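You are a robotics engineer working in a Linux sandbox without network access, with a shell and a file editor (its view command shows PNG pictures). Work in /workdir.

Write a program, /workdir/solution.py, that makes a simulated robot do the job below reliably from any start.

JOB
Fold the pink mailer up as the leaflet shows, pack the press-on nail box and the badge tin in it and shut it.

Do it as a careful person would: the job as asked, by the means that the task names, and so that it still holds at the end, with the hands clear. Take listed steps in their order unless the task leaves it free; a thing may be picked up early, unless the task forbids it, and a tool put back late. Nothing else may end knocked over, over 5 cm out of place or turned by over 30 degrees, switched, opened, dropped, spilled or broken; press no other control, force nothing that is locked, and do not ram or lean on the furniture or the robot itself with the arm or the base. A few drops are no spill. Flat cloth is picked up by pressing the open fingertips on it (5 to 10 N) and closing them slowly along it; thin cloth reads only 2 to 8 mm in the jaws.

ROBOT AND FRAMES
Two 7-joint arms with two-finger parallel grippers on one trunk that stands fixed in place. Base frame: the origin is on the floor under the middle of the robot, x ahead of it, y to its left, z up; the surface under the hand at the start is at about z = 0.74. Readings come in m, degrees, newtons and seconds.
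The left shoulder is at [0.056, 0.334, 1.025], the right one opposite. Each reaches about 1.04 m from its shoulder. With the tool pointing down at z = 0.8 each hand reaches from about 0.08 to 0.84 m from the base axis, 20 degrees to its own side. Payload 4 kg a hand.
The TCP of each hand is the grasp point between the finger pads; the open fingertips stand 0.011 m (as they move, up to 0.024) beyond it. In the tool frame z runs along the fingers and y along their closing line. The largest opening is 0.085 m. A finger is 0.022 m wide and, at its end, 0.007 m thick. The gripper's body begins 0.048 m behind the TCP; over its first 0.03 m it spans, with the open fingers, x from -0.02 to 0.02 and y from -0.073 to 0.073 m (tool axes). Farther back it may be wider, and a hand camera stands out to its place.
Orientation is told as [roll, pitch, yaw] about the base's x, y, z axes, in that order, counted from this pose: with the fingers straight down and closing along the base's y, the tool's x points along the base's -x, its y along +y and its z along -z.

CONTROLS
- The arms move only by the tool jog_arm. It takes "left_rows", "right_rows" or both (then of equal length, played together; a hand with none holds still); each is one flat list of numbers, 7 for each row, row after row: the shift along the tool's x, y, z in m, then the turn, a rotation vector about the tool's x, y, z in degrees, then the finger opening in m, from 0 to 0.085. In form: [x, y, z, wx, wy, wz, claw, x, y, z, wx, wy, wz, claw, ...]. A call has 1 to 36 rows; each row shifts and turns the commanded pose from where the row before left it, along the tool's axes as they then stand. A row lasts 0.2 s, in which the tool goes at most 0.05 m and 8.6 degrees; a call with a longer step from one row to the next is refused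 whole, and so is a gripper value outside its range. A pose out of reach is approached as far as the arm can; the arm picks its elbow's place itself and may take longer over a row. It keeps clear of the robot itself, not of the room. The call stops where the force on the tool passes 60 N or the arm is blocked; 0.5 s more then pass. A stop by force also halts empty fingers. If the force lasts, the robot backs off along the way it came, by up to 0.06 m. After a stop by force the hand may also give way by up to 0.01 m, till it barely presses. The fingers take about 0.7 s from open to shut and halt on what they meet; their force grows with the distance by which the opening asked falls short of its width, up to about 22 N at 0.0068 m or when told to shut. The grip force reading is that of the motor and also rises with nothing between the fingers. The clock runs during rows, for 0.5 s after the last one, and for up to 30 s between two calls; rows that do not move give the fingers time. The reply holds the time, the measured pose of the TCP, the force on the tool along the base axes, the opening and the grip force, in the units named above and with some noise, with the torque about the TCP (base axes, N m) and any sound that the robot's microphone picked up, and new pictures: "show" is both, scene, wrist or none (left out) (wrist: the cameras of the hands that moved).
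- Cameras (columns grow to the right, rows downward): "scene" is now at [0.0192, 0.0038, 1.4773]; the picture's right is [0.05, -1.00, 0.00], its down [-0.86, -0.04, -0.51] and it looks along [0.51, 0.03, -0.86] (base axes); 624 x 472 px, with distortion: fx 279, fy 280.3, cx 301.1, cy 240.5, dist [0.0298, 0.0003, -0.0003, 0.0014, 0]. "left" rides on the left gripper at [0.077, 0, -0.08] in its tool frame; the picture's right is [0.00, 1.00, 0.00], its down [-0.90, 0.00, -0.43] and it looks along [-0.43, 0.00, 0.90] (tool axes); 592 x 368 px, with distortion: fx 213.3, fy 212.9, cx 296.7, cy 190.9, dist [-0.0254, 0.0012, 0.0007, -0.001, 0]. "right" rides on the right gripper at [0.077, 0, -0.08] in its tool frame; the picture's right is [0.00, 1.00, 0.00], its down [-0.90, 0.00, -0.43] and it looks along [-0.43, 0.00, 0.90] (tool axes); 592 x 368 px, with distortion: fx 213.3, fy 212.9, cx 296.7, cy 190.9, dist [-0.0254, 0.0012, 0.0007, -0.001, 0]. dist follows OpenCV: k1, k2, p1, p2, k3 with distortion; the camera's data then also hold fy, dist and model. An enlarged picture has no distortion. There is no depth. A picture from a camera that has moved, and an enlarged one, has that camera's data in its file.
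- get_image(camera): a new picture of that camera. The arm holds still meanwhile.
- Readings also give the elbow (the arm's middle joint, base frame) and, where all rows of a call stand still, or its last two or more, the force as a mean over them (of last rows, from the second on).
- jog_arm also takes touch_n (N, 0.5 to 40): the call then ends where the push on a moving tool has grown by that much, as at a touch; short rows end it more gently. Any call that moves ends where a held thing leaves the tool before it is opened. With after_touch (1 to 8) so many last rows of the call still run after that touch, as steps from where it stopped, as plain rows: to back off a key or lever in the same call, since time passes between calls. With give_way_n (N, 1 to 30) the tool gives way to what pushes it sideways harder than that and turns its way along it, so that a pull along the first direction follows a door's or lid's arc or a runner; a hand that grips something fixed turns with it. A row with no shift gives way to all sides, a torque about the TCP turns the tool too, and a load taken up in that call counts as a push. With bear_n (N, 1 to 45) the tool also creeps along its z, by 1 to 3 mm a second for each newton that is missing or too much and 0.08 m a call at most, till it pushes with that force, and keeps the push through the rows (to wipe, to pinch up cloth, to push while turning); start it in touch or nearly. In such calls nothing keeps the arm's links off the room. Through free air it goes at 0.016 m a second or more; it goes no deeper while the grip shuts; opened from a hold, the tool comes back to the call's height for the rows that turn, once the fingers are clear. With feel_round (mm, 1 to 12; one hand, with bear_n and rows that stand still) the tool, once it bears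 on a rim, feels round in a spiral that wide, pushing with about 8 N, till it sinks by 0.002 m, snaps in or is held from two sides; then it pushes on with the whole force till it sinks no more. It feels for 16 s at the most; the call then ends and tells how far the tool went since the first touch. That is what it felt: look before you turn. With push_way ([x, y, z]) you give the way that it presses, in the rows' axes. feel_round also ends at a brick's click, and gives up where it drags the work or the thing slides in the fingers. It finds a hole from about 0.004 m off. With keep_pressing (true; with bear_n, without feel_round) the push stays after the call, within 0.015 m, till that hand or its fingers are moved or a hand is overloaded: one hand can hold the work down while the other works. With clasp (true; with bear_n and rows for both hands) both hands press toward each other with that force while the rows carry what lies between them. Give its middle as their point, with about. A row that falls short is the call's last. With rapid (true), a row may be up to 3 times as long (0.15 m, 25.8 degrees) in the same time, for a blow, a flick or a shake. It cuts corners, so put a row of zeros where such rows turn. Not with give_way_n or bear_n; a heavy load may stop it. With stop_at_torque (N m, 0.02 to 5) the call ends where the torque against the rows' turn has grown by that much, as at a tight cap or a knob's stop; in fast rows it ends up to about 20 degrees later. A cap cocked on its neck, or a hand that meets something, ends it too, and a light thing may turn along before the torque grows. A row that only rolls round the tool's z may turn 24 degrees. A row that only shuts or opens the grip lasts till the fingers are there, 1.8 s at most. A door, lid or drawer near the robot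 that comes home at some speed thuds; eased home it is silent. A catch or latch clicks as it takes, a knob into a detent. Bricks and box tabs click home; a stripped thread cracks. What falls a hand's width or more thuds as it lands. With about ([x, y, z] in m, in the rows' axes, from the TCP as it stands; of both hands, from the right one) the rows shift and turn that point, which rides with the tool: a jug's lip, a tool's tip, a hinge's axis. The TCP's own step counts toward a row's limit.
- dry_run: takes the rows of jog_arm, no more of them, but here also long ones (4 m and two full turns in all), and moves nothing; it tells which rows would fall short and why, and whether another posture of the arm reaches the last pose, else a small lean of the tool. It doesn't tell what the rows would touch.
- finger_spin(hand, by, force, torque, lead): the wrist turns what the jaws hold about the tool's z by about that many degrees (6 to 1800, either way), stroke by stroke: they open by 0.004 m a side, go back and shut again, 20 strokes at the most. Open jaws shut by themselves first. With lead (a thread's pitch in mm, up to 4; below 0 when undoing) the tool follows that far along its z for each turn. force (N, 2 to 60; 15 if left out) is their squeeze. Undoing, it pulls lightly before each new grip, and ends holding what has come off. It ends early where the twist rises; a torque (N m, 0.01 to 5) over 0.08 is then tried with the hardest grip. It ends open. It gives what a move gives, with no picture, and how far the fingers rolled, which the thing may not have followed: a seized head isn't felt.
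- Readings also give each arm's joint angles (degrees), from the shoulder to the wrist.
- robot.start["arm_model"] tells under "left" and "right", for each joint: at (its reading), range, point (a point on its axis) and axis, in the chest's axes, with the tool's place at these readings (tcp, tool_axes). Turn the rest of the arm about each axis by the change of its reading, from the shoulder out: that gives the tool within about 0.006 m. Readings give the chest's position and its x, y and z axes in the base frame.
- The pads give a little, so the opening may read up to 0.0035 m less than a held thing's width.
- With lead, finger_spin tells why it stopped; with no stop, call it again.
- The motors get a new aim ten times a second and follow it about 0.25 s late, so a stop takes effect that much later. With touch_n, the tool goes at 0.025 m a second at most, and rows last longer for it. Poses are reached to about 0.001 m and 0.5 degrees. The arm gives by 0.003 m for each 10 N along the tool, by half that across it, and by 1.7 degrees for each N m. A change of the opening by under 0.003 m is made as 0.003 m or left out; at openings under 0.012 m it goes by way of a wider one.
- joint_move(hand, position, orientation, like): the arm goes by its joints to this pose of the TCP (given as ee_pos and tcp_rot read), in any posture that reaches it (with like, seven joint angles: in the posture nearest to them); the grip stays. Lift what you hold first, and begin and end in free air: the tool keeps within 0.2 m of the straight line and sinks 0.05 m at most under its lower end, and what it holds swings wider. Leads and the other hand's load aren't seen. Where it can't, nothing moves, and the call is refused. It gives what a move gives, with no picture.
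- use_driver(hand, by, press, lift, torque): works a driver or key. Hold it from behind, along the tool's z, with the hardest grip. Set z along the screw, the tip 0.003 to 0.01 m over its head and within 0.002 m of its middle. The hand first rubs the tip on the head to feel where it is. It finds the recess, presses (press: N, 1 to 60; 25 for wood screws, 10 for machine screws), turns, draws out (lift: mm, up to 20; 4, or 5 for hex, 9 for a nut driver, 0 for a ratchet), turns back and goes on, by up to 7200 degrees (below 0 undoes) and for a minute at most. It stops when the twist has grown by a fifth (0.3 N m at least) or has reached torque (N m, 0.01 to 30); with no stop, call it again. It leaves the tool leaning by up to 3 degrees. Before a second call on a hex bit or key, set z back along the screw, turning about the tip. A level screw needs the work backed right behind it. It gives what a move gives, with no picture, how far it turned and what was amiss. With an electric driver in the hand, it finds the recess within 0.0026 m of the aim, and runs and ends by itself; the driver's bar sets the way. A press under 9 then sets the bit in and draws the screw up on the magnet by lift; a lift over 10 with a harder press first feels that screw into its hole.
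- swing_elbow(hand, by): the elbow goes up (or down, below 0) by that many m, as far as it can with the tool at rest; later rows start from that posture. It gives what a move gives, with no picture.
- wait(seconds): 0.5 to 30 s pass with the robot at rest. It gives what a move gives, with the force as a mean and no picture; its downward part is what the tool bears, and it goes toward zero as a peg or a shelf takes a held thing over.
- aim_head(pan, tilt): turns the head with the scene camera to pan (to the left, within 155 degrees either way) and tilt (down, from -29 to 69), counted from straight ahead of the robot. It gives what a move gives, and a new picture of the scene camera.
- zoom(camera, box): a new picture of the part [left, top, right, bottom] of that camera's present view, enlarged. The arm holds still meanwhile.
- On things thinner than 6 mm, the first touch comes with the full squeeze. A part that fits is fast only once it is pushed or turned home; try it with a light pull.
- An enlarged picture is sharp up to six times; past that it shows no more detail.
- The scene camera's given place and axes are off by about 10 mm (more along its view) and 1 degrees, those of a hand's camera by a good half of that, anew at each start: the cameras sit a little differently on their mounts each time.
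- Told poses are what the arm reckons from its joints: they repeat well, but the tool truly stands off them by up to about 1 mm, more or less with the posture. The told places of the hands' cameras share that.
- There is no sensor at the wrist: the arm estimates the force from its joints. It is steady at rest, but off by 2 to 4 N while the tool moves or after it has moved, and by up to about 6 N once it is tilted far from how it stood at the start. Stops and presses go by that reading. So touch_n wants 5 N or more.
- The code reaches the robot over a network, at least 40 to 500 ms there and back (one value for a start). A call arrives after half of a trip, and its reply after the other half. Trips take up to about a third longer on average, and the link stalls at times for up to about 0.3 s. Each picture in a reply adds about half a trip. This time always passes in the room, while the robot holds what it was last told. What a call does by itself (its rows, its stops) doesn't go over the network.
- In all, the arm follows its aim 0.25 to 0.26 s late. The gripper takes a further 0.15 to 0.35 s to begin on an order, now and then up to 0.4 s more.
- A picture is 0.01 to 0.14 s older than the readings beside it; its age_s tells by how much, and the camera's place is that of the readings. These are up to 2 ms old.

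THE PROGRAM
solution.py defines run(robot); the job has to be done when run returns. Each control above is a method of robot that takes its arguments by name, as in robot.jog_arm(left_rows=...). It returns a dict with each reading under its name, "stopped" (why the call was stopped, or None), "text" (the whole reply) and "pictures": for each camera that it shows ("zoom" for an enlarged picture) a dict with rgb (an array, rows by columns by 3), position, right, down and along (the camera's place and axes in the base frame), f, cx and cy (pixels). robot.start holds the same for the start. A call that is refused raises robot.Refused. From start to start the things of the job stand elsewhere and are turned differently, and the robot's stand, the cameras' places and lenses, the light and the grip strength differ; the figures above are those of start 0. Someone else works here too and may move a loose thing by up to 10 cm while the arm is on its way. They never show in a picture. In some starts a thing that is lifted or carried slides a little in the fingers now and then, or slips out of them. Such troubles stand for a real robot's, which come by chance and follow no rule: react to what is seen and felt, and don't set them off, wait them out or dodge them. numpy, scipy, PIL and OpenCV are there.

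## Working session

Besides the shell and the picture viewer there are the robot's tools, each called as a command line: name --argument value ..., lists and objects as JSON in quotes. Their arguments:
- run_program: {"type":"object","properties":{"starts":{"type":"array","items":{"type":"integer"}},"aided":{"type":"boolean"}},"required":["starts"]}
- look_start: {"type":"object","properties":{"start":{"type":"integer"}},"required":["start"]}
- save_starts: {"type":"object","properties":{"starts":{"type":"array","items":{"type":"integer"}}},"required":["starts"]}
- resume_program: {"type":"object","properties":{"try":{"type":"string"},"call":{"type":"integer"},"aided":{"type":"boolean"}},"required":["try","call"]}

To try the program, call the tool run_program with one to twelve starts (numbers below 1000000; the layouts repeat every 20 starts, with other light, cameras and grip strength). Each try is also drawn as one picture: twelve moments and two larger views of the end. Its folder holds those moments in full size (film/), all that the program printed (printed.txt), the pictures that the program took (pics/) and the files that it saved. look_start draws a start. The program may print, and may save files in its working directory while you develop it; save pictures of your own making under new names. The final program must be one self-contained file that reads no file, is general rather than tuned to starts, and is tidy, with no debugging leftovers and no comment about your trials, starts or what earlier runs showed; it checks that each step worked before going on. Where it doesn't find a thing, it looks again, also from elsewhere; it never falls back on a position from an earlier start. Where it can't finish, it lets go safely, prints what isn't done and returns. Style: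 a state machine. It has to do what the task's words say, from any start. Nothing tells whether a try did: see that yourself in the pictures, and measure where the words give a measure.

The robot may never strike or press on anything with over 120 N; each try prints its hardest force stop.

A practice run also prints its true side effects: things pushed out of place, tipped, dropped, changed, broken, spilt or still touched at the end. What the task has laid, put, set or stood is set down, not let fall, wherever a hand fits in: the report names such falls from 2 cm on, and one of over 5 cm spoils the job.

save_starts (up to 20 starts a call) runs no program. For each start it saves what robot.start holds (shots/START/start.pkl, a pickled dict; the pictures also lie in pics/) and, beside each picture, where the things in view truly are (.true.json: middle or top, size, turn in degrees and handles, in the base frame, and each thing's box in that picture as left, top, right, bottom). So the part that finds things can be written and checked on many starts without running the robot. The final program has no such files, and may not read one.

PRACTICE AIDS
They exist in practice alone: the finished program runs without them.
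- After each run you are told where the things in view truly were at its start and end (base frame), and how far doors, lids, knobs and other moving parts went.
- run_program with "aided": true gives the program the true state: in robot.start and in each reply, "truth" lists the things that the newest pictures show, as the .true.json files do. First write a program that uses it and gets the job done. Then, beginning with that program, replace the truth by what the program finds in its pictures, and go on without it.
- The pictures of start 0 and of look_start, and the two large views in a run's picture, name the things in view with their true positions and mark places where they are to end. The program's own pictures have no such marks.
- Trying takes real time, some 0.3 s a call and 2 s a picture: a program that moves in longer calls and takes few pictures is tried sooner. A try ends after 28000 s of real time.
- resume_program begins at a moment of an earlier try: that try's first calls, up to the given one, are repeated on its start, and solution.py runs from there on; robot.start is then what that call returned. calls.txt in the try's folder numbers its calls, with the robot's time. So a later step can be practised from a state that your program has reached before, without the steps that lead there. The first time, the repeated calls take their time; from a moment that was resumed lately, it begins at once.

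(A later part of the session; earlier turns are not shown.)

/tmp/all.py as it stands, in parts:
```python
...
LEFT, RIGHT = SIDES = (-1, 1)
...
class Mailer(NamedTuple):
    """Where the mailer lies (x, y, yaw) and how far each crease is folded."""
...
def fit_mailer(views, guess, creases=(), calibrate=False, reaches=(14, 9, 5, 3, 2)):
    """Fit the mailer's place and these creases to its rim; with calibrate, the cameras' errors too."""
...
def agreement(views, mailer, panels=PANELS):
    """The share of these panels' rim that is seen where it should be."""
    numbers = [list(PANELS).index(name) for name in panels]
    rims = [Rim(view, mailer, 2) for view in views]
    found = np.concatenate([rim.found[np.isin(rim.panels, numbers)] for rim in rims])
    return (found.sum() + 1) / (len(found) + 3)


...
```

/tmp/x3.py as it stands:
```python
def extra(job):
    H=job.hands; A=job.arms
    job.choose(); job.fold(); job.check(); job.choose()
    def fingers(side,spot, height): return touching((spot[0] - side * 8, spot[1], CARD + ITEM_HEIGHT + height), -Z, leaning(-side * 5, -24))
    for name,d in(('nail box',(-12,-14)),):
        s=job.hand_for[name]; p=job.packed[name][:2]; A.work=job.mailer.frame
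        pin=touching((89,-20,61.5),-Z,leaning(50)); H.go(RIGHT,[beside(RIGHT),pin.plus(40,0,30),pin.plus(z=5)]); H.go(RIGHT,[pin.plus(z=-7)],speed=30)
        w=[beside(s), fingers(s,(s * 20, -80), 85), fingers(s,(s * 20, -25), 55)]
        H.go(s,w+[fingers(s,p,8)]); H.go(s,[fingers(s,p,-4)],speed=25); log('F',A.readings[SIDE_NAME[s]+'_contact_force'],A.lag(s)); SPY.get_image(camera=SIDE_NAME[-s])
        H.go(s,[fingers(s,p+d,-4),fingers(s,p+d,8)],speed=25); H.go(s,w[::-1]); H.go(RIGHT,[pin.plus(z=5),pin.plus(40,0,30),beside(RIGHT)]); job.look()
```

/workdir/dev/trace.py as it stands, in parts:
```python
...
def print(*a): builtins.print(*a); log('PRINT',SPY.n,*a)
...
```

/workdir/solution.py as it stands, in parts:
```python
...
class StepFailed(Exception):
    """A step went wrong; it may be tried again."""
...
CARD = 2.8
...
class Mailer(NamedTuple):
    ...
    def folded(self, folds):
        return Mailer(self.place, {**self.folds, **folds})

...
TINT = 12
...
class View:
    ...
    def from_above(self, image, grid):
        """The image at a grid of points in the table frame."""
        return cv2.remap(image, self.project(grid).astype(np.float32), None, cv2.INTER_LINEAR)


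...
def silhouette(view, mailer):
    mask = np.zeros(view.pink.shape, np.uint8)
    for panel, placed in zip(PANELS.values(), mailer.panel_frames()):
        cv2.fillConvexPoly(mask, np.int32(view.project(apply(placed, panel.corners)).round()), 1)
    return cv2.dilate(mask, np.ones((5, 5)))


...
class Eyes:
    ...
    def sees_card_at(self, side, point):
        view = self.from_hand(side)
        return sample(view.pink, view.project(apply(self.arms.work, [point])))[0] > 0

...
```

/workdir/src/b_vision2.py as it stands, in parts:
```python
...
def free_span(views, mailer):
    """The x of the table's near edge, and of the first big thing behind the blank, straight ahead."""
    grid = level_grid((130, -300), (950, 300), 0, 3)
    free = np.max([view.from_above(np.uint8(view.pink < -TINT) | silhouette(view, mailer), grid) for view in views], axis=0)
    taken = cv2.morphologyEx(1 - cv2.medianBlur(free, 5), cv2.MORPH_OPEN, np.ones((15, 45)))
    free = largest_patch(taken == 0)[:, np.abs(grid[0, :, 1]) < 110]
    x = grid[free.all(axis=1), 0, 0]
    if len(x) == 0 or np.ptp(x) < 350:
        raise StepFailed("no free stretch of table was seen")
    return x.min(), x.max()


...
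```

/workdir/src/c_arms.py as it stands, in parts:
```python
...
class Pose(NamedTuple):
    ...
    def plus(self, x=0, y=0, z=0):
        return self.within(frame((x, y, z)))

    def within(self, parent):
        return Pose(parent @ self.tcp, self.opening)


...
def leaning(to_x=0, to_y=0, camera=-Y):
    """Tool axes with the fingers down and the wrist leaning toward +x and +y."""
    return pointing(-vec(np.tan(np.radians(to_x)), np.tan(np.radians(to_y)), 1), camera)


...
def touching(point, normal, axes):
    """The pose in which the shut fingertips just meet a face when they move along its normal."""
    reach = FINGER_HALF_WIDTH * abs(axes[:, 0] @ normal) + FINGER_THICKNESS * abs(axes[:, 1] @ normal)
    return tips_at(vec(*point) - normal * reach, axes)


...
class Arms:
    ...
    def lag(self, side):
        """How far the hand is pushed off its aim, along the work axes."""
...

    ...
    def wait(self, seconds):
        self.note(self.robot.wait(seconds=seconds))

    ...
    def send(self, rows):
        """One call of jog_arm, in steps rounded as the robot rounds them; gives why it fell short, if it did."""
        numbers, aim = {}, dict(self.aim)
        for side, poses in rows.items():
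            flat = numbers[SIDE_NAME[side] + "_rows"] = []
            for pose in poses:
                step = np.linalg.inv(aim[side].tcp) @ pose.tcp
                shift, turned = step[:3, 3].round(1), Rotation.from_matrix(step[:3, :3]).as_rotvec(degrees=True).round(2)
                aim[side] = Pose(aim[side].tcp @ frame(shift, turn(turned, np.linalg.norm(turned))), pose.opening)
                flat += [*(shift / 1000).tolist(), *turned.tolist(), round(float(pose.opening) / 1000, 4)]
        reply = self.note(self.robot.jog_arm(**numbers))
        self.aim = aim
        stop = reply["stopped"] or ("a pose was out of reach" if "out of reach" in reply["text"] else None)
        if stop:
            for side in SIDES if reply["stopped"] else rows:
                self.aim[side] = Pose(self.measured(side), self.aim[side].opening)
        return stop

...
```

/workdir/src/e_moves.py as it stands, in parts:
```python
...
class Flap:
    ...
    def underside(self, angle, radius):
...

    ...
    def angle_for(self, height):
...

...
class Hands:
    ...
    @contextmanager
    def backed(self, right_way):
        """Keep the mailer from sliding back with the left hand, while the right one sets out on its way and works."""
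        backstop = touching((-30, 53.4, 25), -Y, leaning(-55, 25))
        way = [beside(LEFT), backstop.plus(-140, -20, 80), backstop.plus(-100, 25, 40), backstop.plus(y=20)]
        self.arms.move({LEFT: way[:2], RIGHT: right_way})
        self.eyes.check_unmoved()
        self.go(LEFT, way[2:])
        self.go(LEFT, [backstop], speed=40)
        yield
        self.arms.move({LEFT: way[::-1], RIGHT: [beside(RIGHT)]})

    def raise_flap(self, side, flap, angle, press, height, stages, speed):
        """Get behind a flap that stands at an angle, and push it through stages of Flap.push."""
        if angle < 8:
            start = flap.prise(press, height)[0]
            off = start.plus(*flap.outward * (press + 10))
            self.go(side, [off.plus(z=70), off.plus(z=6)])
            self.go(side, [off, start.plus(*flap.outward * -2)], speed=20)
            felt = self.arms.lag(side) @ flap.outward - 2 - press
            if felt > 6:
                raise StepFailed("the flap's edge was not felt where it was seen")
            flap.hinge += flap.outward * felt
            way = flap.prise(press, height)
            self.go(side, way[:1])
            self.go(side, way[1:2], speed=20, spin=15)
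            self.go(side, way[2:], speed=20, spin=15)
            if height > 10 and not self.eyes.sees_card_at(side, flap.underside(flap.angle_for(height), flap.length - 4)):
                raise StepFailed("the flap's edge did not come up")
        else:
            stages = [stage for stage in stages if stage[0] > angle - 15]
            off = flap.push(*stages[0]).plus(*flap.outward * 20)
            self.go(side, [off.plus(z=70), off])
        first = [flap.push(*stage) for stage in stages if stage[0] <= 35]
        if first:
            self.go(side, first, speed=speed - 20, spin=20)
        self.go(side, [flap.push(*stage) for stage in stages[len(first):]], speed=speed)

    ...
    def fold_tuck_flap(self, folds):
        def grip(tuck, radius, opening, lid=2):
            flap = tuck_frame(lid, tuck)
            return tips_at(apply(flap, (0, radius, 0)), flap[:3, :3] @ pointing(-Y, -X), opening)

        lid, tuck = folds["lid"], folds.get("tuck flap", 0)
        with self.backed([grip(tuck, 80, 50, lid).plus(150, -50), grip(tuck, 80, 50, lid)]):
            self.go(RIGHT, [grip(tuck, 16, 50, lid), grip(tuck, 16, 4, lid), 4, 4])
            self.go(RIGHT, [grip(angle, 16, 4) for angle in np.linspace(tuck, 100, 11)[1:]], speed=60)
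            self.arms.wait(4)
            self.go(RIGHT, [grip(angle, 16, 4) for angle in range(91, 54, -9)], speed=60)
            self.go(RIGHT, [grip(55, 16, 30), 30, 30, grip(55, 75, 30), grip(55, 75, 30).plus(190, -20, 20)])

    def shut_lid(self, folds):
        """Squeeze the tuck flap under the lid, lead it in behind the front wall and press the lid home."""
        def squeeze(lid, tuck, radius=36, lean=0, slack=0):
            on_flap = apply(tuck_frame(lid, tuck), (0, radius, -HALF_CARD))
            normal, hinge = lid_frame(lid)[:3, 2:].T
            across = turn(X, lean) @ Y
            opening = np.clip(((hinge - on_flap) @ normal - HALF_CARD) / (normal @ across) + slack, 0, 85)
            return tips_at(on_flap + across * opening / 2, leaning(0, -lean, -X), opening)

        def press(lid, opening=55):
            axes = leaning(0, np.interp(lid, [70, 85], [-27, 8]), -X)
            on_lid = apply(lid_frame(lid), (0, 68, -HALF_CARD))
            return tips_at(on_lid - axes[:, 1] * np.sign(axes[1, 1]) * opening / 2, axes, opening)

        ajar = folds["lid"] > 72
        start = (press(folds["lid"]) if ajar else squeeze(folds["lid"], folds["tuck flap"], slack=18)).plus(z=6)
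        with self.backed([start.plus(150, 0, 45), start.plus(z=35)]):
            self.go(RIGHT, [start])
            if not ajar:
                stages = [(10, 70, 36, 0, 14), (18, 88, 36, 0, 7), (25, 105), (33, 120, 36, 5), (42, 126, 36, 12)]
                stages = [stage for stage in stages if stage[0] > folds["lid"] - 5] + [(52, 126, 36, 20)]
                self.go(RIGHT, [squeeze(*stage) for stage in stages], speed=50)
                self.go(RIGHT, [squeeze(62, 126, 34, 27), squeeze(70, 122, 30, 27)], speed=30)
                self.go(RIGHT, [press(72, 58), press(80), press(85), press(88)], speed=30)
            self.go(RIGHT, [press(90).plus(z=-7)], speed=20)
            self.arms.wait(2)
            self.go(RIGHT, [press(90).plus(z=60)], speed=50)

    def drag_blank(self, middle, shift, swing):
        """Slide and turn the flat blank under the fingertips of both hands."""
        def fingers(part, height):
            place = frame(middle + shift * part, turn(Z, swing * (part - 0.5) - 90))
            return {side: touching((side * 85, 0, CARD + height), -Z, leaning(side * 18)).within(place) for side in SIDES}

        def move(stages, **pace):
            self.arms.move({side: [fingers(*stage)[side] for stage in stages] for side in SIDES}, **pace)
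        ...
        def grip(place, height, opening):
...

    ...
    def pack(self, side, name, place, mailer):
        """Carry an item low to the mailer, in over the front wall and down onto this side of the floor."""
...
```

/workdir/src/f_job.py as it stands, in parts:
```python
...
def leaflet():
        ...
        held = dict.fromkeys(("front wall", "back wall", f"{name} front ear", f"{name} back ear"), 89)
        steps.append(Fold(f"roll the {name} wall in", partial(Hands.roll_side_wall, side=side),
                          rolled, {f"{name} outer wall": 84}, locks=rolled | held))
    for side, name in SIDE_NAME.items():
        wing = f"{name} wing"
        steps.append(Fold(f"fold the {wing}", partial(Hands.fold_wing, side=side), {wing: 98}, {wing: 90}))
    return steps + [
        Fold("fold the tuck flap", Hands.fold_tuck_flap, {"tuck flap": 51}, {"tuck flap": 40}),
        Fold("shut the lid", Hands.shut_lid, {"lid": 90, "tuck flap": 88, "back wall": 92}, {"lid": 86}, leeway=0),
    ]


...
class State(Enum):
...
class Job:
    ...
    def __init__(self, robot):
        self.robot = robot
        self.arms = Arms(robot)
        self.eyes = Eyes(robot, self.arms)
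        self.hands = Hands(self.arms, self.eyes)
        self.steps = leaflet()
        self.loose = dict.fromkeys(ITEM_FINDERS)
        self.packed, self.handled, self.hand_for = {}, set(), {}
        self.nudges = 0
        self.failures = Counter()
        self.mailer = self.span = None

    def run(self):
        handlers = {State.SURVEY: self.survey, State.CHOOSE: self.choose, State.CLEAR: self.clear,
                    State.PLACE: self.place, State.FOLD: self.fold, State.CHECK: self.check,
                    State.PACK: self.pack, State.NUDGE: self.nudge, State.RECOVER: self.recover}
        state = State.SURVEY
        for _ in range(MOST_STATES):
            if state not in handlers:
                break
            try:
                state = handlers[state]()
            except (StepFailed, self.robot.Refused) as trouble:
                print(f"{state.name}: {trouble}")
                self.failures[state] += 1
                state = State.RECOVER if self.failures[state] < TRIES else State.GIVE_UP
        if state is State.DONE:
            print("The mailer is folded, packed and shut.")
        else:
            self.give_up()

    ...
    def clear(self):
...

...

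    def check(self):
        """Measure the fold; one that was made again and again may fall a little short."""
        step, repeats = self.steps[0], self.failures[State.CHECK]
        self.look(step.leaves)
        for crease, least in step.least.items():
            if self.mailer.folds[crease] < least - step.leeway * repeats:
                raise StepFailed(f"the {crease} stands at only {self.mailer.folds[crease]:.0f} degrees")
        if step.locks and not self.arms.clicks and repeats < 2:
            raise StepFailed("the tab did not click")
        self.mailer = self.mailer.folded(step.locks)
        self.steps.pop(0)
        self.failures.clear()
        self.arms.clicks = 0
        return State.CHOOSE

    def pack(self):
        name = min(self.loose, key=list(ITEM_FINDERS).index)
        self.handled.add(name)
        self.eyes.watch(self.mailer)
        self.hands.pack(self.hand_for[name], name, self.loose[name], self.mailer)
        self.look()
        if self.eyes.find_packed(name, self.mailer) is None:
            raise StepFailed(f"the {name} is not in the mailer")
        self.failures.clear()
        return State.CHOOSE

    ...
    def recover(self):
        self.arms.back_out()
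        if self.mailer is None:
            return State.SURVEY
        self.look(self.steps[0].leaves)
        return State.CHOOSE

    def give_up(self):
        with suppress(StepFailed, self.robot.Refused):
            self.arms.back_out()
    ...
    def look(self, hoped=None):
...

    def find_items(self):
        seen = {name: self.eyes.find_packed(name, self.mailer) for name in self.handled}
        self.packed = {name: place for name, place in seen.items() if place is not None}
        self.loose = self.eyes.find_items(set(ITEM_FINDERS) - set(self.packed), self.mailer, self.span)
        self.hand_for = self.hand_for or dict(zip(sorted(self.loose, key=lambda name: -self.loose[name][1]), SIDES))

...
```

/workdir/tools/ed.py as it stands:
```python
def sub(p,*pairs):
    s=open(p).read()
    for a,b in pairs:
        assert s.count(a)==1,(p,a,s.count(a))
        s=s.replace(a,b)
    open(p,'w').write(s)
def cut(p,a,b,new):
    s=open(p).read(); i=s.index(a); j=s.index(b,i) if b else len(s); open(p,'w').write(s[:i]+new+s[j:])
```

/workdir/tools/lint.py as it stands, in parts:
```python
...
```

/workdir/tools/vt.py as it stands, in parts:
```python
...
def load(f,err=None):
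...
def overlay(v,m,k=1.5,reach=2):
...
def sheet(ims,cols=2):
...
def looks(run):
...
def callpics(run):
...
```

```bash
cd /workdir; cat > tools/pos.py <<'E'
import sys,json,numpy as np
np.set_printoptions(precision=1,suppress=True,linewidth=200)
run,a,b=sys.argv[1],int(sys.argv[2]),int(sys.argv[3])
for l in open(f'/workdir/runs/{run}/calls.jsonl'):
    c=json.loads(l)
    if a<=c['n']<=b:
        T={t['name']:t for t in c.get('truth') or []}
        print(c['n'],c['call'][:4],c.get('t'),*[f"{k[:3]}{np.array(T[k]['centre'])*1000-[0,0,740]}" for k in('pink mailer','press-on nail box','badge tin') if k in T],*[f"{k}={T['pink mailer '+k]['now']}" for k in('tuck flap','lid') if 'pink mailer '+k in T],c.get('left_contact_force'),c.get('right_contact_force'))
E
python tools/pos.py 042_start5 6 16
```

```text
6 zoom None pin[436.   1.   1.] pre[440.  39.  12.] bad[445. -34.  12.] tuck flap=1.3 None None
7 jog_ 710.1 pin[436.   1.   1.] pre[440.  39.  12.] bad[445. -34.  12.] tuck flap=1.3 lid=-1.3 [-0.4, 0.1, -2.7] [1.0, 1.0, 1.4]
8 zoom None pin[436.   1.   1.] pre[440.  39.  12.] bad[445. -34.  12.] tuck flap=1.3 lid=-1.3 None None
9 jog_ 711.9 pin[436.   1.   1.] pre[440.  39.  12.] bad[445. -34.  12.] tuck flap=1.3 lid=-1.3 [-1.7, -0.6, -0.9] [1.4, 1.2, 0.8]
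10 jog_ 713.8 pin[436.   1.   1.] pre[440.  39.  12.] bad[445. -34.  12.] tuck flap=1.3 lid=-1.3 [-1.1, -0.1, -1.2] [1.3, 1.2, 0.8]
11 jog_ 716.0 pin[436.   1.   1.] pre[440.  39.  12.] bad[445. -34.  12.] tuck flap=1.3 lid=-0.3 [-1.4, -0.7, -1.5] [-0.1, 0.6, 0.1]
12 jog_ 720.6 pin[441.   0.   1.] pre[443.  38.  12.] bad[447. -35.  12.] tuck flap=97.6 lid=4.0 [-1.1, -0.3, -0.8] [-0.2, -2.7, 4.0]
13 wait 725.1 pin[441.   0.   1.] pre[443.  38.  12.] bad[447. -35.  12.] tuck flap=97.9 lid=3.7 [-1.1, -0.3, -0.8] [-0.8, -2.9, 6.5]
14 jog_ 727.9 pin[439.  -1.   1.] pre[441.  38.  12.] bad[445. -35.  12.] tuck flap=54.6 lid=2.2 [-2.4, -0.7, -0.7] [0.6, 0.1, 4.7]
15 jog_ 731.5 pin[439.  -1.   1.] pre[441.  38.  12.] bad[445. -35.  12.] tuck flap=54.7 lid=1.5 [-1.8, 0.1, -0.8] [-0.6, -0.1, 2.3]
16 jog_ 732.8 pin[439.  -1.   1.] pre[441.  38.  12.] bad[445. -35.  12.] tuck flap=54.7 lid=1.5 [-1.8, -0.2, -0.6] [1.9, -0.7, 1.8]
```

```bash
cd /workdir; python - <<'E'
exec(open('tools/ed.py').read())
p='src/e_moves.py'
sub(p,
("def backed(self, right_way):","def backed(self, right_way, gap=0):"),("touching((-30, 53.4, 25), -Y","touching((-30, 48.4 + gap, 25), -Y"),
("with self.backed([start.plus(150, 0, 45), start.plus(z=35)]):","with self.backed([start.plus(150, 0, 45), start.plus(z=35)], gap=5):"),
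('''        with self.backed([grip(tuck, 80, 50, lid).plus(150, -50), grip(tuck, 80, 50, lid)]):
''','''        way = [grip(0, 80, 50).plus(aside, -50) for aside in (150, 20)]
        with self.backed(way + [grip(tuck, 80, 50, lid)]):
'''),
("grip(55, 75, 30), grip(55, 75, 30).plus(190, -20, 20)])","grip(55, 75, 30)] + way[::-1])"),
('''            if height > 10 and not self.eyes.sees_card_at(side, flap.underside(flap.angle_for(height), flap.length - 4)):
''','''            edge = flap.underside(flap.angle_for(height), flap.length - 4)
            if height > 10 and not self.eyes.sees_card_at(side, edge):
'''),
('''            return {side: touching((side * 85, 0, CARD + height), -Z, leaning(side * 18)).within(place) for side in SIDES}
''','''            return {side: touching((side * 85, 0, CARD + height), -Z, leaning(side * 18)).within(place)
                    for side in SIDES}
'''))
sub('src/c_arms.py',('''                shift, turned = step[:3, 3].round(1), Rotation.from_matrix(step[:3, :3]).as_rotvec(degrees=True).round(2)
''','''                shift = step[:3, 3].round(1)
                turned = Rotation.from_matrix(step[:3, :3]).as_rotvec(degrees=True).round(2)
'''))
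sub('src/b_vision2.py',('''    free = np.max([view.from_above(np.uint8(view.pink < -TINT) | silhouette(view, mailer), grid) for view in views], axis=0)
''','''    free = np.max([view.from_above(np.uint8(view.pink < -TINT) | silhouette(view, mailer), grid)
                   for view in views], axis=0)
'''))
cut('src/f_job.py','    def check(self):','    def pack(self):','''    def check(self):
        self.look(self.steps[0].leaves)
        if flaw := self.flaw():
            raise StepFailed(flaw)
        self.tick_off()
        return State.CHOOSE

''')
sub('src/f_job.py',
('''        self.look(self.steps[0].leaves)
        return State.CHOOSE
''','''        self.look(self.steps[0].leaves)
        if self.failed_in is State.FOLD and not self.flaw():
            self.tick_off()
        return State.CHOOSE
'''),
('''                self.failures[state] += 1
''','''                self.failures[state] += 1
                self.failed_in = state
'''),("self.mailer = self.span = None","self.mailer = self.span = self.failed_in = None"),
('''    def find_items(self):
''','''    def flaw(self):
        """What is amiss with the present fold, if anything; one that was made again and again may fall a little short."""
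        step, repeats = self.steps[0], self.failures[State.CHECK]
        for crease, least in step.least.items():
            if self.mailer.folds[crease] < least - step.leeway * repeats:
                return f"the {crease} stands at only {self.mailer.folds[crease]:.0f} degrees"
        if step.locks and not self.arms.clicks and repeats < 2:
            return "the tab did not click"
        return None

    def tick_off(self):
        self.mailer = self.mailer.folded(self.steps.pop(0).locks)
        self.failures.clear()
        self.arms.clicks = 0

    def find_items(self):
'''))
E
sed -i 's/What is amiss with the present fold, if anything; one that was made again and again may fall a little short/What is amiss with the present fold; one that was made again and again may fall a little short/' src/f_job.py
python tools/lint.py; sed -n '/def check/,/def nudge/p' src/f_job.py; python tools/res.py 034_start5 353 2 /tmp/x3.py; sed -i "s/^LOOSE=.*; UNTIL=0/LOOSE=[]; UNTIL=0/" solution.py
```

```text
undefined panel in top
undefined side in top
    def check(self):
        self.look(self.steps[0].leaves)
        if flaw := self.flaw():
            raise StepFailed(flaw)
        self.tick_off()
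        return State.CHOOSE

    def pack(self):
        name = min(self.loose, key=list(ITEM_FINDERS).index)
        self.handled.add(name)
        self.eyes.watch(self.mailer)
        self.hands.pack(self.hand_for[name], name, self.loose[name], self.mailer)
        self.look()
        if self.eyes.find_packed(name, self.mailer) is None:
            raise StepFailed(f"the {name} is not in the mailer")
        self.failures.clear()
        return State.CHOOSE

    def nudge(self):
look 353 left 2 resume from 352
```

resume_program --try "034_start5" --call 352 --aided true

```text
start 5: the program ran to its end; ended at 1007 s after 163 calls; force stops 0; side effects: none; picture: runs/043_start5/film.png
truly, at the start (base frame, m): pink mailer middle [0.51, 0.091, 0.741], turned -51.0 degrees; press-on nail box middle [0.605, 0.385, 0.749], turned -176.0 degrees; pink mailer inside top [0.514, 0.094, 0.743], turned -51.0 degrees; badge tin middle [0.529, -0.21, 0.749], turned -109.0 degrees; pink mailer right front ear middle [0.52, -0.046, 0.741], turned to -0.0 degrees (shut 90.0, open 0.0); pink mailer right wall top middle [0.608, -0.029, 0.741], turned to -0.0 degrees (shut 90.0, open 0.0); pink mailer right inner wall middle [0.628, -0.053, 0.741], turned to -0.0 degrees (shut 90.0, open 0.0); pink mailer right outer wall middle [0.588, -0.004, 0.741], turned to -0.0 degrees (shut 90.0, open 0.0); pink mailer front wall middle [0.448, 0.04, 0.741], turned to 0.0 degrees (shut 90.0, open 0.0); pink mailer right back ear middle [0.643, 0.054, 0.741], turned to 0.0 degrees (shut 90.0, open 0.0); pink mailer left inner wall middle [0.393, 0.236, 0.741], turned to -0.0 degrees (shut 90.0, open 0.0); pink mailer left back ear middle [0.501, 0.228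, 0.741], turned to 0.0 degrees (shut 90.0, open 0.0); pink mailer left wall top middle [0.413, 0.211, 0.741], turned to -0.0 degrees (shut 90.0, open 0.0); pink mailer left outer wall middle [0.433, 0.186, 0.741], turned to -0.0 degrees (shut 90.0, open 0.0); pink mailer left lid wing middle [0.569, 0.272, 0.741], turned to 0.0 degrees (shut 90.0, open 0.0); pink mailer back wall middle [0.573, 0.142, 0.741], turned to -0.0 degrees (shut 90.0, open 0.0)
truly, at the end (base frame, m): pink mailer middle [0.43, -0.002, 0.741], turned -87.0 degrees; pink mailer right wall top middle [0.435, -0.092, 0.8], turned to 81.2 degrees (shut 90.0, open 0.0); pink mailer left wall top middle [0.426, 0.088, 0.8], turned to 80.1 degrees (shut 90.0, open 0.0); pink mailer right front ear middle [0.406, -0.093, 0.769], turned to 89.4 degrees (shut 90.0, open 0.0); pink mailer right outer wall middle [0.435, -0.095, 0.771], turned to 89.6 degrees (shut 90.0, open 0.0); pink mailer left outer wall middle [0.426, 0.092, 0.771], turned to 89.6 degrees (shut 90.0, open 0.0); pink mailer left front ear middle [0.396, 0.087, 0.769], turned to 89.4 degrees (shut 90.0, open 0.0); pink mailer right inner wall middle [0.435, -0.088, 0.772], turned to 98.0 degrees (shut 90.0, open 0.0); pink mailer left inner wall middle [0.426, 0.085, 0.772], turned to 99.1 degrees (shut 90.0, open 0.0); pink mailer right lid wing middle [0.436, -0.08, 0.776], turned to 100.0 degrees (shut 90.0, open 0.0); pink mailer left lid wing middle [0.427, 0.078, 0.776], turned to 97.3 degrees (shut 90.0, open 0.0)
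truly, parts that move: pink mailer right front ear turns from 90 (shut) to 0 (open) degrees: -0 at the start, -0 to 89.5 on the way, 89.4 at the end; pink mailer right wall top turns from 90 (shut) to 0 (open) degrees: -0 at the start, -0 to 81.2 on the way, 81.2 at the end; pink mailer right inner wall turns from 90 (shut) to 0 (open) degrees: -0 at the start, -0 to 98 on the way, 98 at the end; pink mailer right outer wall turns from 90 (shut) to 0 (open) degrees: -0 at the start, -0 to 90 on the way, 89.6 at the end; pink mailer front wall turns from 90 (shut) to 0 (open) degrees: 0 at the start, 0 to 89.5 on the way, 89.2 at the end; pink mailer right back ear turns from 90 (shut) to 0 (open) degrees: 0 at the start, 0 to 0 on the way, 0 at the end; pink mailer left inner wall turns from 90 (shut) to 0 (open) degrees: -0 at the start, -0 to 99.1 on the way, 99.1 at the end; pink mailer left back ear turns from 90 (shut) to 0 (open) degrees: 0 at the start, 0 to 89.5 on the way, 89.5 at the end
CHECK: the lid stands at only 84 degrees
CHECK: the lid stands at only 86 degrees
CHECK: the lid stands at only 85 degrees
CHECK: the lid stands at only 86 degrees
CHECK: the lid stands at only 86 degrees
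Not done: shut the lid.
```

```bash
cd /workdir; cat runs/043_start5/log.txt | cut -c1-200 | head -40
```

```text
  packed nail box [-37.6   2.4] [array([-38.2,   2.4,  12. ])]
  packed badge tin [34.5  7.6] [array([34.9,  5.9, 12. ])]
5 FOLD fold the tuck flap
  look 19 741.4 [437.5  -0.8 -88.6] err [ 2.5 -0.2  0.8] FW=89 BW=89 L=3 TF=55/56 ag 0.89 0.90 o0.0 o0.0
  packed nail box [-38.4   1.2] [array([-38.8,   0.5,  12. ])]
  packed badge tin [33.8  5.5] [array([34.3,  3.7, 12. ])]
21 FOLD shut the lid
F [-2.3, -0.3, 5.2] [-0.6  0.1  2.4]
  look 31 768.1 [437.3  -0.4 -88.6] err [2.3 0.3 0.8] FW=89 BW=89 L=3 ag 0.88 0.88 lag[-0.6  0.1  2.4]
  packed nail box [-42.7  -6.1] [array([-43.6,  -6.3,  12. ])]
  packed badge tin [34.5  5.5] [array([34.7,  3.8, 12. ])]
33 NUDGE 
  look 44 791.4 [436.8  -1.3 -87.4] err [2.1 0.4 0.4] FW=89 BW=89 L=3 ag 0.87 0.87
  packed nail box [-37.9   3.3] [array([-38.2,   3. ,  12. ])]
  packed badge tin [34.3  5.2] [array([34.9,  3.7, 12. ])]
46 FOLD shut the lid
  look 66 830.6 [432.7  -1.6 -86.4] err [2.4 0.4 0.8] FW=89 BW=92 L=84 TF=86 ag 0.83 0.87
PRINT 66 CHECK: the lid stands at only 84 degrees
  look 73 846.5 [432.6  -1.6 -86.4] err [2.3 0.4 0.8] FW=89 BW=93 L=86 TF=86 ag 0.84 0.94
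73 FOLD shut the lid
  look 90 879.6 [432.7  -1.4 -86.4] err [2.3 0.6 0.8] FW=89 BW=93 L=86 TF=86 ag 0.85 0.94
PRINT 90 CHECK: the lid stands at only 86 degrees
  look 97 890.1 [432.7  -1.4 -86.4] err [2.4 0.6 0.8] FW=89 BW=93 L=86 TF=86 ag 0.84 0.94
97 FOLD shut the lid
  look 114 920.8 [432.6  -1.3 -86.5] err [2.3 0.7 0.8] FW=89 BW=93 L=85 TF=86 ag 0.84 0.94
PRINT 114 CHECK: the lid stands at only 85 degrees
  look 121 931.2 [432.6  -1.5 -86.4] err [2.2 0.5 0.8] FW=89 BW=93 L=86 TF=86 ag 0.84 0.94
121 FOLD shut the lid
  look 138 964.0 [432.6  -1.4 -86.5] err [2.3 0.6 0.8] FW=89 BW=93 L=86 TF=86 ag 0.85 0.94
PRINT 138 CHECK: the lid stands at only 86 degrees
  look 145 973.8 [432.6  -1.4 -86.4] err [2.2 0.6 0.8] FW=89 BW=93 L=86 TF=86 ag 0.84 0.94
145 FOLD shut the lid
  look 162 1005.5 [432.6  -1.3 -86.5] err [2.3 0.7 0.8] FW=89 BW=93 L=86 TF=86 ag 0.85 0.94
PRINT 162 CHECK: the lid stands at only 86 degrees
PRINT 163 Not done: shut the lid.
```

```bash
cd /workdir; cat > /tmp/t9.py <<'E'
exec(open('tools/vt.py').read())
def sideviews(run):
    L=looks(run); C=callpics(run); out=[]
    for i,l in enumerate(L):
        m=Mailer(*l[1])
        if m.folds.get('lid',0)>60:
            ns=[n for n in C if n<=l[0]]; k=max(j for j,n in enumerate(ns) if C[n][0].endswith('right.png') and j+1<len(ns) and 'zoom' in C[ns[j+1]][0])
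            v=load(C[ns[k+1]][0]); v.camera='right'; v.error=np.array(l[2]['right']); out.append((l[0],m,v,load(C[ns[k+2]][0],l[2]),Mailer(*L[i-1][1])))
    return out
if __name__=='__main__':
    ims=[]
    for run,j in(('043_start5',0),('043_start5',1),('040_start5',0),('034_start16',0)):
        n,m,v,h,_=sideviews(run)[j]; ims+=[overlay(v,m,1.3)]; print(run,n,m.folds['lid'],m.folds['back wall'],agreement([v],m),v.error)
    sheet(ims)
E
python /tmp/t9.py
```

```text
043_start5 66 83.94615570564581 92.4938417393082 0.6666666666666666 [ 2.9  1.5  9.9  0.1  0.7 -0.2]
043_start5 73 85.56927701542169 92.5669455368033 0.71875 [ 2.9  1.5  9.9  0.1  0.7 -0.2]
040_start5 77 89.72026595583384 92.51416005385751 0.7837837837837838 [ 2.9  1.5  9.9  0.1  0.7 -0.2]
034_start16 481 80.70042572666648 92.62723252527925 0.8456375838926175 [ -1.3   7.6 -11.1   0.2  -0.2   0.2]
```

View /workdir/pics/m.png

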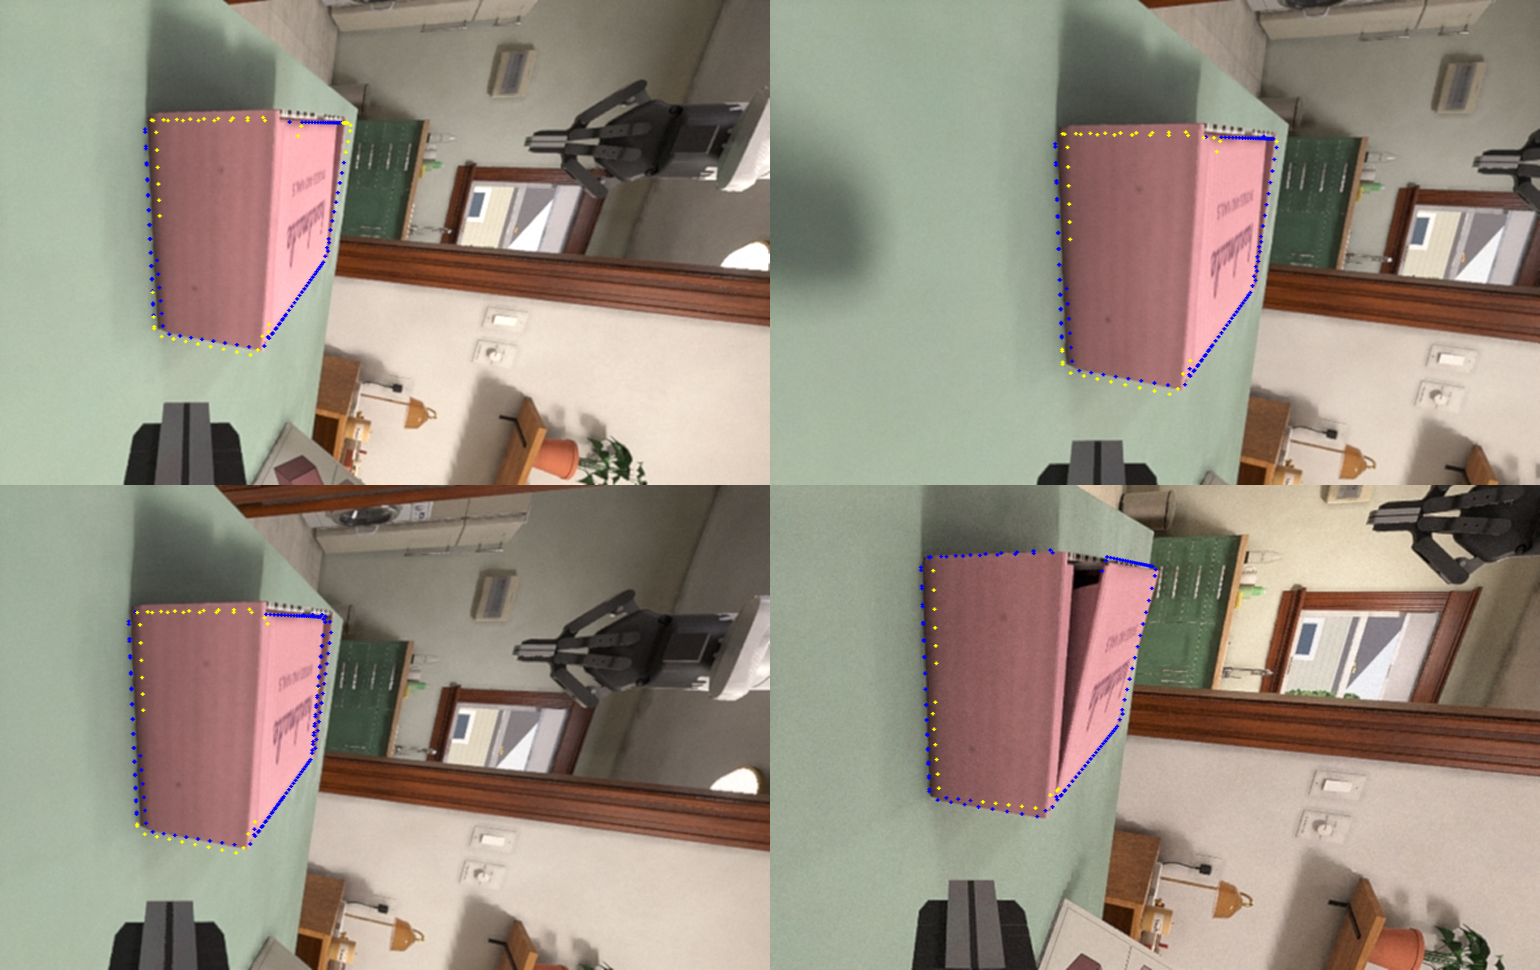

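```bash
cd /workdir; cat > /tmp/t10.py <<'E'
__name__='x'
exec(open('/tmp/t9.py').read())
for run in('043_start5','040_start5','033_start8','033_start9','034_start16'):
    try: S=sideviews(run)
    except Exception as e: print(run,e); continue
    out=[]
    for n,m,v,h,last in S[:5]:
        g=m.folded({'lid':90,'back wall':92,'tuck flap':88}); r=[m.folds['lid']+m.folds['back wall']]
        for vs,cal in(([v],False),([v],True)):
            e=v.error.copy(); f=fit_mailer(vs,g,['lid','back wall'],cal); r+=[f.folds['lid']+f.folds['back wall'],100*agreement(vs,f)]; v.error=e
        out.append(np.array(r))
    print(run,*out)
    Z_=[]
    C=[json.loads(l) for l in open(f'runs/{run}/calls.jsonl')]; n0=[l for l in looks(run) if l[4]<=2][0][0] if run<'035' else 30
    print('   press',[(c['n'],round(c['right_ee_pos'][2]*1000-740,1),c['right_contact_force'][2]) for c in C if c['call']=='wait' and c['n']>n0 and abs(c['right_opening']-.055)<.003])
E
python /tmp/t10.py
```

```text
043_start5 [176.4 178.3  82.6 178.5  85. ] [178.1 178.3  82.1 178.3  84.2] [178.3 178.5  83.3 178.4  83.3] [178.3 178.5  83.3 178.4  84. ] [178.1 178.2  82.5 178.5  84.1]
   press [(57, 81.0, 8.4), (81, 80.7, 5.9), (105, 80.8, 8.8), (129, 81.2, 7.2), (153, 80.9, 7.2)]
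040_start5 [182.2 178.5  83.4 178.6  83.9]
   press [(68, 80.8, 9.0)]
033_start8 [182.1 184.5  75.5 184.5  76.2]
   press [(375, 81.3, 4.7)]
033_start9 [182.  204.2  29.8 184.2  39.3]
   press [(431, 81.4, 2.5)]
034_start16 [173.3 173.4  83.9 172.1  83.2] [173.  173.1  81.4 171.7  83.6] [173.2 173.4  83.2 172.1  83.7] [173.1 173.2  81.6 171.6  82.9] [173.5 173.1  81.1 171.3  83.8]
   press []
```

```bash
cd /workdir; python tools/calls.py 034_start16 466 475 right | cut -c1-90; python - <<'E'
exec(open('tools/ed.py').read())
sub('src/f_job.py',('{"lid": 86}, leeway=0)','{"lid": 84}, leeway=0.5)'))
sub('src/e_moves.py',('''            self.arms.wait(2)
''','''            self.arms.wait(2)
            if self.arms.lag(RIGHT)[2] > 9:
                raise StepFailed("the lid did not go down")
'''))
E
python tools/lint.py; cat sim/go2.py | head -60
```

```text
466 jog_arm 960.1 | [473.6  -9.4 114.4] F[-1.8 -0.3  6.6] o39.2 TF=116 L=51 BW=90 LBE=90 L
467 jog_arm 962.5 | [464.7 -10.6  93. ] F[-0.2 -1.   3.6] o40.8 TF=116 L=66 BW=91 LBE=90 F
468 jog_arm 965.0 | [457.1  -9.9  90.1] F[ 1.8 -1.8  9.8] o56.8 L=81 TF=98 BW=91 FW=90 LBE
469 jog_arm 966.9 | [457.9  -9.1  82.4] F[ 4.1 -0.2 10.8] o59.6 L=81 TF=98 FW=90 BW=91 LBE
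470 wait 969.6 | [457.9  -9.   82.4] F[ 3.7 -0.3 10.6] o59.2 L=81 TF=98 FW=90 BW=91 LBE=90
471 jog_arm 970.8 | [454.8  -9.5 103.2] F[ 1.8 -0.7 -1.9] o55.2 L=81 TF=98 BW=91 LBE=90 FW
472 jog_arm 971.6 | [454.9  -8.3 106.5] F[ 0.4 -1.1 -2.3] o55.2 L=81 BW=91 TF=98 LBE=90 FW
473 jog_arm 973.1 | [454.7  -8.6 144.6] F[ 0.5 -0.9  0.2] o55.2 BW=91 LBE=90 L=81 LW=97 LI
474 jog_arm 976.2 | [ 469.2 -278.   223.2] F[-0.4 -0.3  1.6] o0.0 LWT=82 RWT=82 LW=97 LOW=
475 jog_arm 979.3 | [ 379.4 -420.6  256.5] F[ 1.2 -0.4  0.9] o0.0 RWT=82 RFE=89 ROW=90 LWT
undefined panel in top
undefined side in top
import sys,os,time,traceback,glob
os.environ['OMP_NUM_THREADS']='1'; os.environ['OPENBLAS_NUM_THREADS']='1'
sys.path.insert(0,'/workdir/sim'); from cam import *
k=int(sys.argv[1]); files=sorted(glob.glob('/workdir/src/*.py'))+['/workdir/dev/spy.py','/workdir/dev/trace.py']+[a for a in sys.argv[2:] if a.endswith('.py')]
src=''.join(open(a).read() for a in files); kw=eval('dict('+','.join(a for a in sys.argv[2:] if not a.endswith('.py'))+')')
d=f'/tmp/loc/{k}'; os.makedirs(d,exist_ok=True); os.chdir(d); os.system('rm -f *'); open('prog.py','w').write(src)
g={'__name__':'__main__'}; exec(compile(src,d+'/prog.py','exec'),g); extra={a:kw.pop(a) for a in('blind','shove') if a in kw}
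r=Sim(**{**layout(k),**g.get('SIM',{}),**kw}); r.__dict__.update(extra); t=time.time()
try: g['run'](r)
except Exception: traceback.print_exc()
r.save(); print(open('log.txt').read()); print('wall',round(time.time()-t),'robot',round(r.d.time),'clicks',r.click)
```

```bash
cd /workdir; python - <<'E'
exec(open('tools/ed.py').read())
sub('src/e_moves.py',('''            if self.arms.lag(RIGHT)[2] > 9:
                raise StepFailed("the lid did not go down")
''',''))
E
python sim/go2.py 3 > /tmp/o3.txt 2>&1 & python sim/go2.py 14 blind=True > /tmp/o14.txt 2>&1; wait; for k in 3 14; do grep -c look /tmp/o$k.txt; grep "PRINT\|Error\|wall \|!!\|NUDGE\|CLEAR" /tmp/o$k.txt | grep -v "FOLD [a-z]\|hits\|heard" | cut -c1-200; tail -8 /tmp/o$k.txt | cut -c1-200; done
```

```text
26
28 CLEAR [array([493.6, 433.7, 154.1]), array([ 504.5, -224.4,    0. ])]
PRINT 417 The mailer is folded, packed and shut.
wall 85 robot 657 clicks {'L', 'R'}
  packed badge tin [36.5  5.4] []
397 FOLD shut the lid
  look 417 656.9 [438.7  -0.9 270.5] err [ 0.4 -0.8 -0. ] FW=89/89 BW=90/90 L=90/92 TF=83/87 ag 0.98 0.96
     hits TF/r_bpad:6 L/r_apad:7 BW/l_bpad:4 FW/r_bpad:0 FW/TF:2 B/TF:1
417 DONE 
PRINT 417 The mailer is folded, packed and shut.

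wall 85 robot 657 clicks {'L', 'R'}
21
45 CLEAR [array([555.1, 221.1, 160.5]), array([ 518.6, -399.1,    0. ])]
PRINT 582 CHECK: the mailer was not found
PRINT 593 RECOVER: the mailer was not found
PRINT 604 RECOVER: the mailer was not found
PRINT 615 RECOVER: the mailer was not found
PRINT 626 RECOVER: the mailer was not found
PRINT 637 RECOVER: the mailer was not found
PRINT 638 Not done: shut the lid.
wall 170 robot 893 clicks {'R', 'L'}
PRINT 615 RECOVER: the mailer was not found
   track failed 626
PRINT 626 RECOVER: the mailer was not found
   track failed 637
PRINT 637 RECOVER: the mailer was not found
PRINT 638 Not done: shut the lid.

wall 170 robot 893 clicks {'R', 'L'}
```

```bash
cd /workdir; cat src/*.py dev/spy.py dev/trace.py > solution.py; cp -r src bak/src_044; cat tools/brief.py
```

```text
import sys,glob,re
for d in sorted(glob.glob(f'/workdir/runs/{sys.argv[1]}_start*')):
    print('==',d.split('/')[-1]); act=''; out=[]
    for l in open(d+'/log.txt'):
        m=re.match(r'(\d+) (FOLD|PLACE|PACK|CLEAR|DONE) ?(.*)',l)
        if m: act=m[3] if m[2]=='FOLD' else m[2]; out.append(f'|{m[1]}:'+('' if m[2]=='FOLD' else m[2][:2]))
        elif l.startswith('  look'):
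            keys={'front wall':'FW','the lid':'BW L','back wall':'BW L','left front':'LFE','left back':'LBE','right front':'RFE','right back':'RBE','square':'FW BW','left wall':'LOW','right wall':'ROW','left wing':'LW','right wing':'RW','tuck':'L TF'}
            for k,v in keys.items():
                if k in act: out+=[x for a in v.split() for x in re.findall(rf' ({a}=\S+)',l)]
            out+=re.findall(r'upFalse',l)
        elif l.startswith('survey'): out.append(l.strip())
        elif l.startswith('  packed'): out.append(re.sub(r'array|\s+',' ',l[9:]))
        elif 'click' in l: out.append('click')
        elif l.startswith('PRINT') or 'failed' in l or 'REFUSED' in l or '!!' in l and 'left the tool' not in l: out.append('\n   '+l.strip()[:130])
    print(' '.join(out))
```

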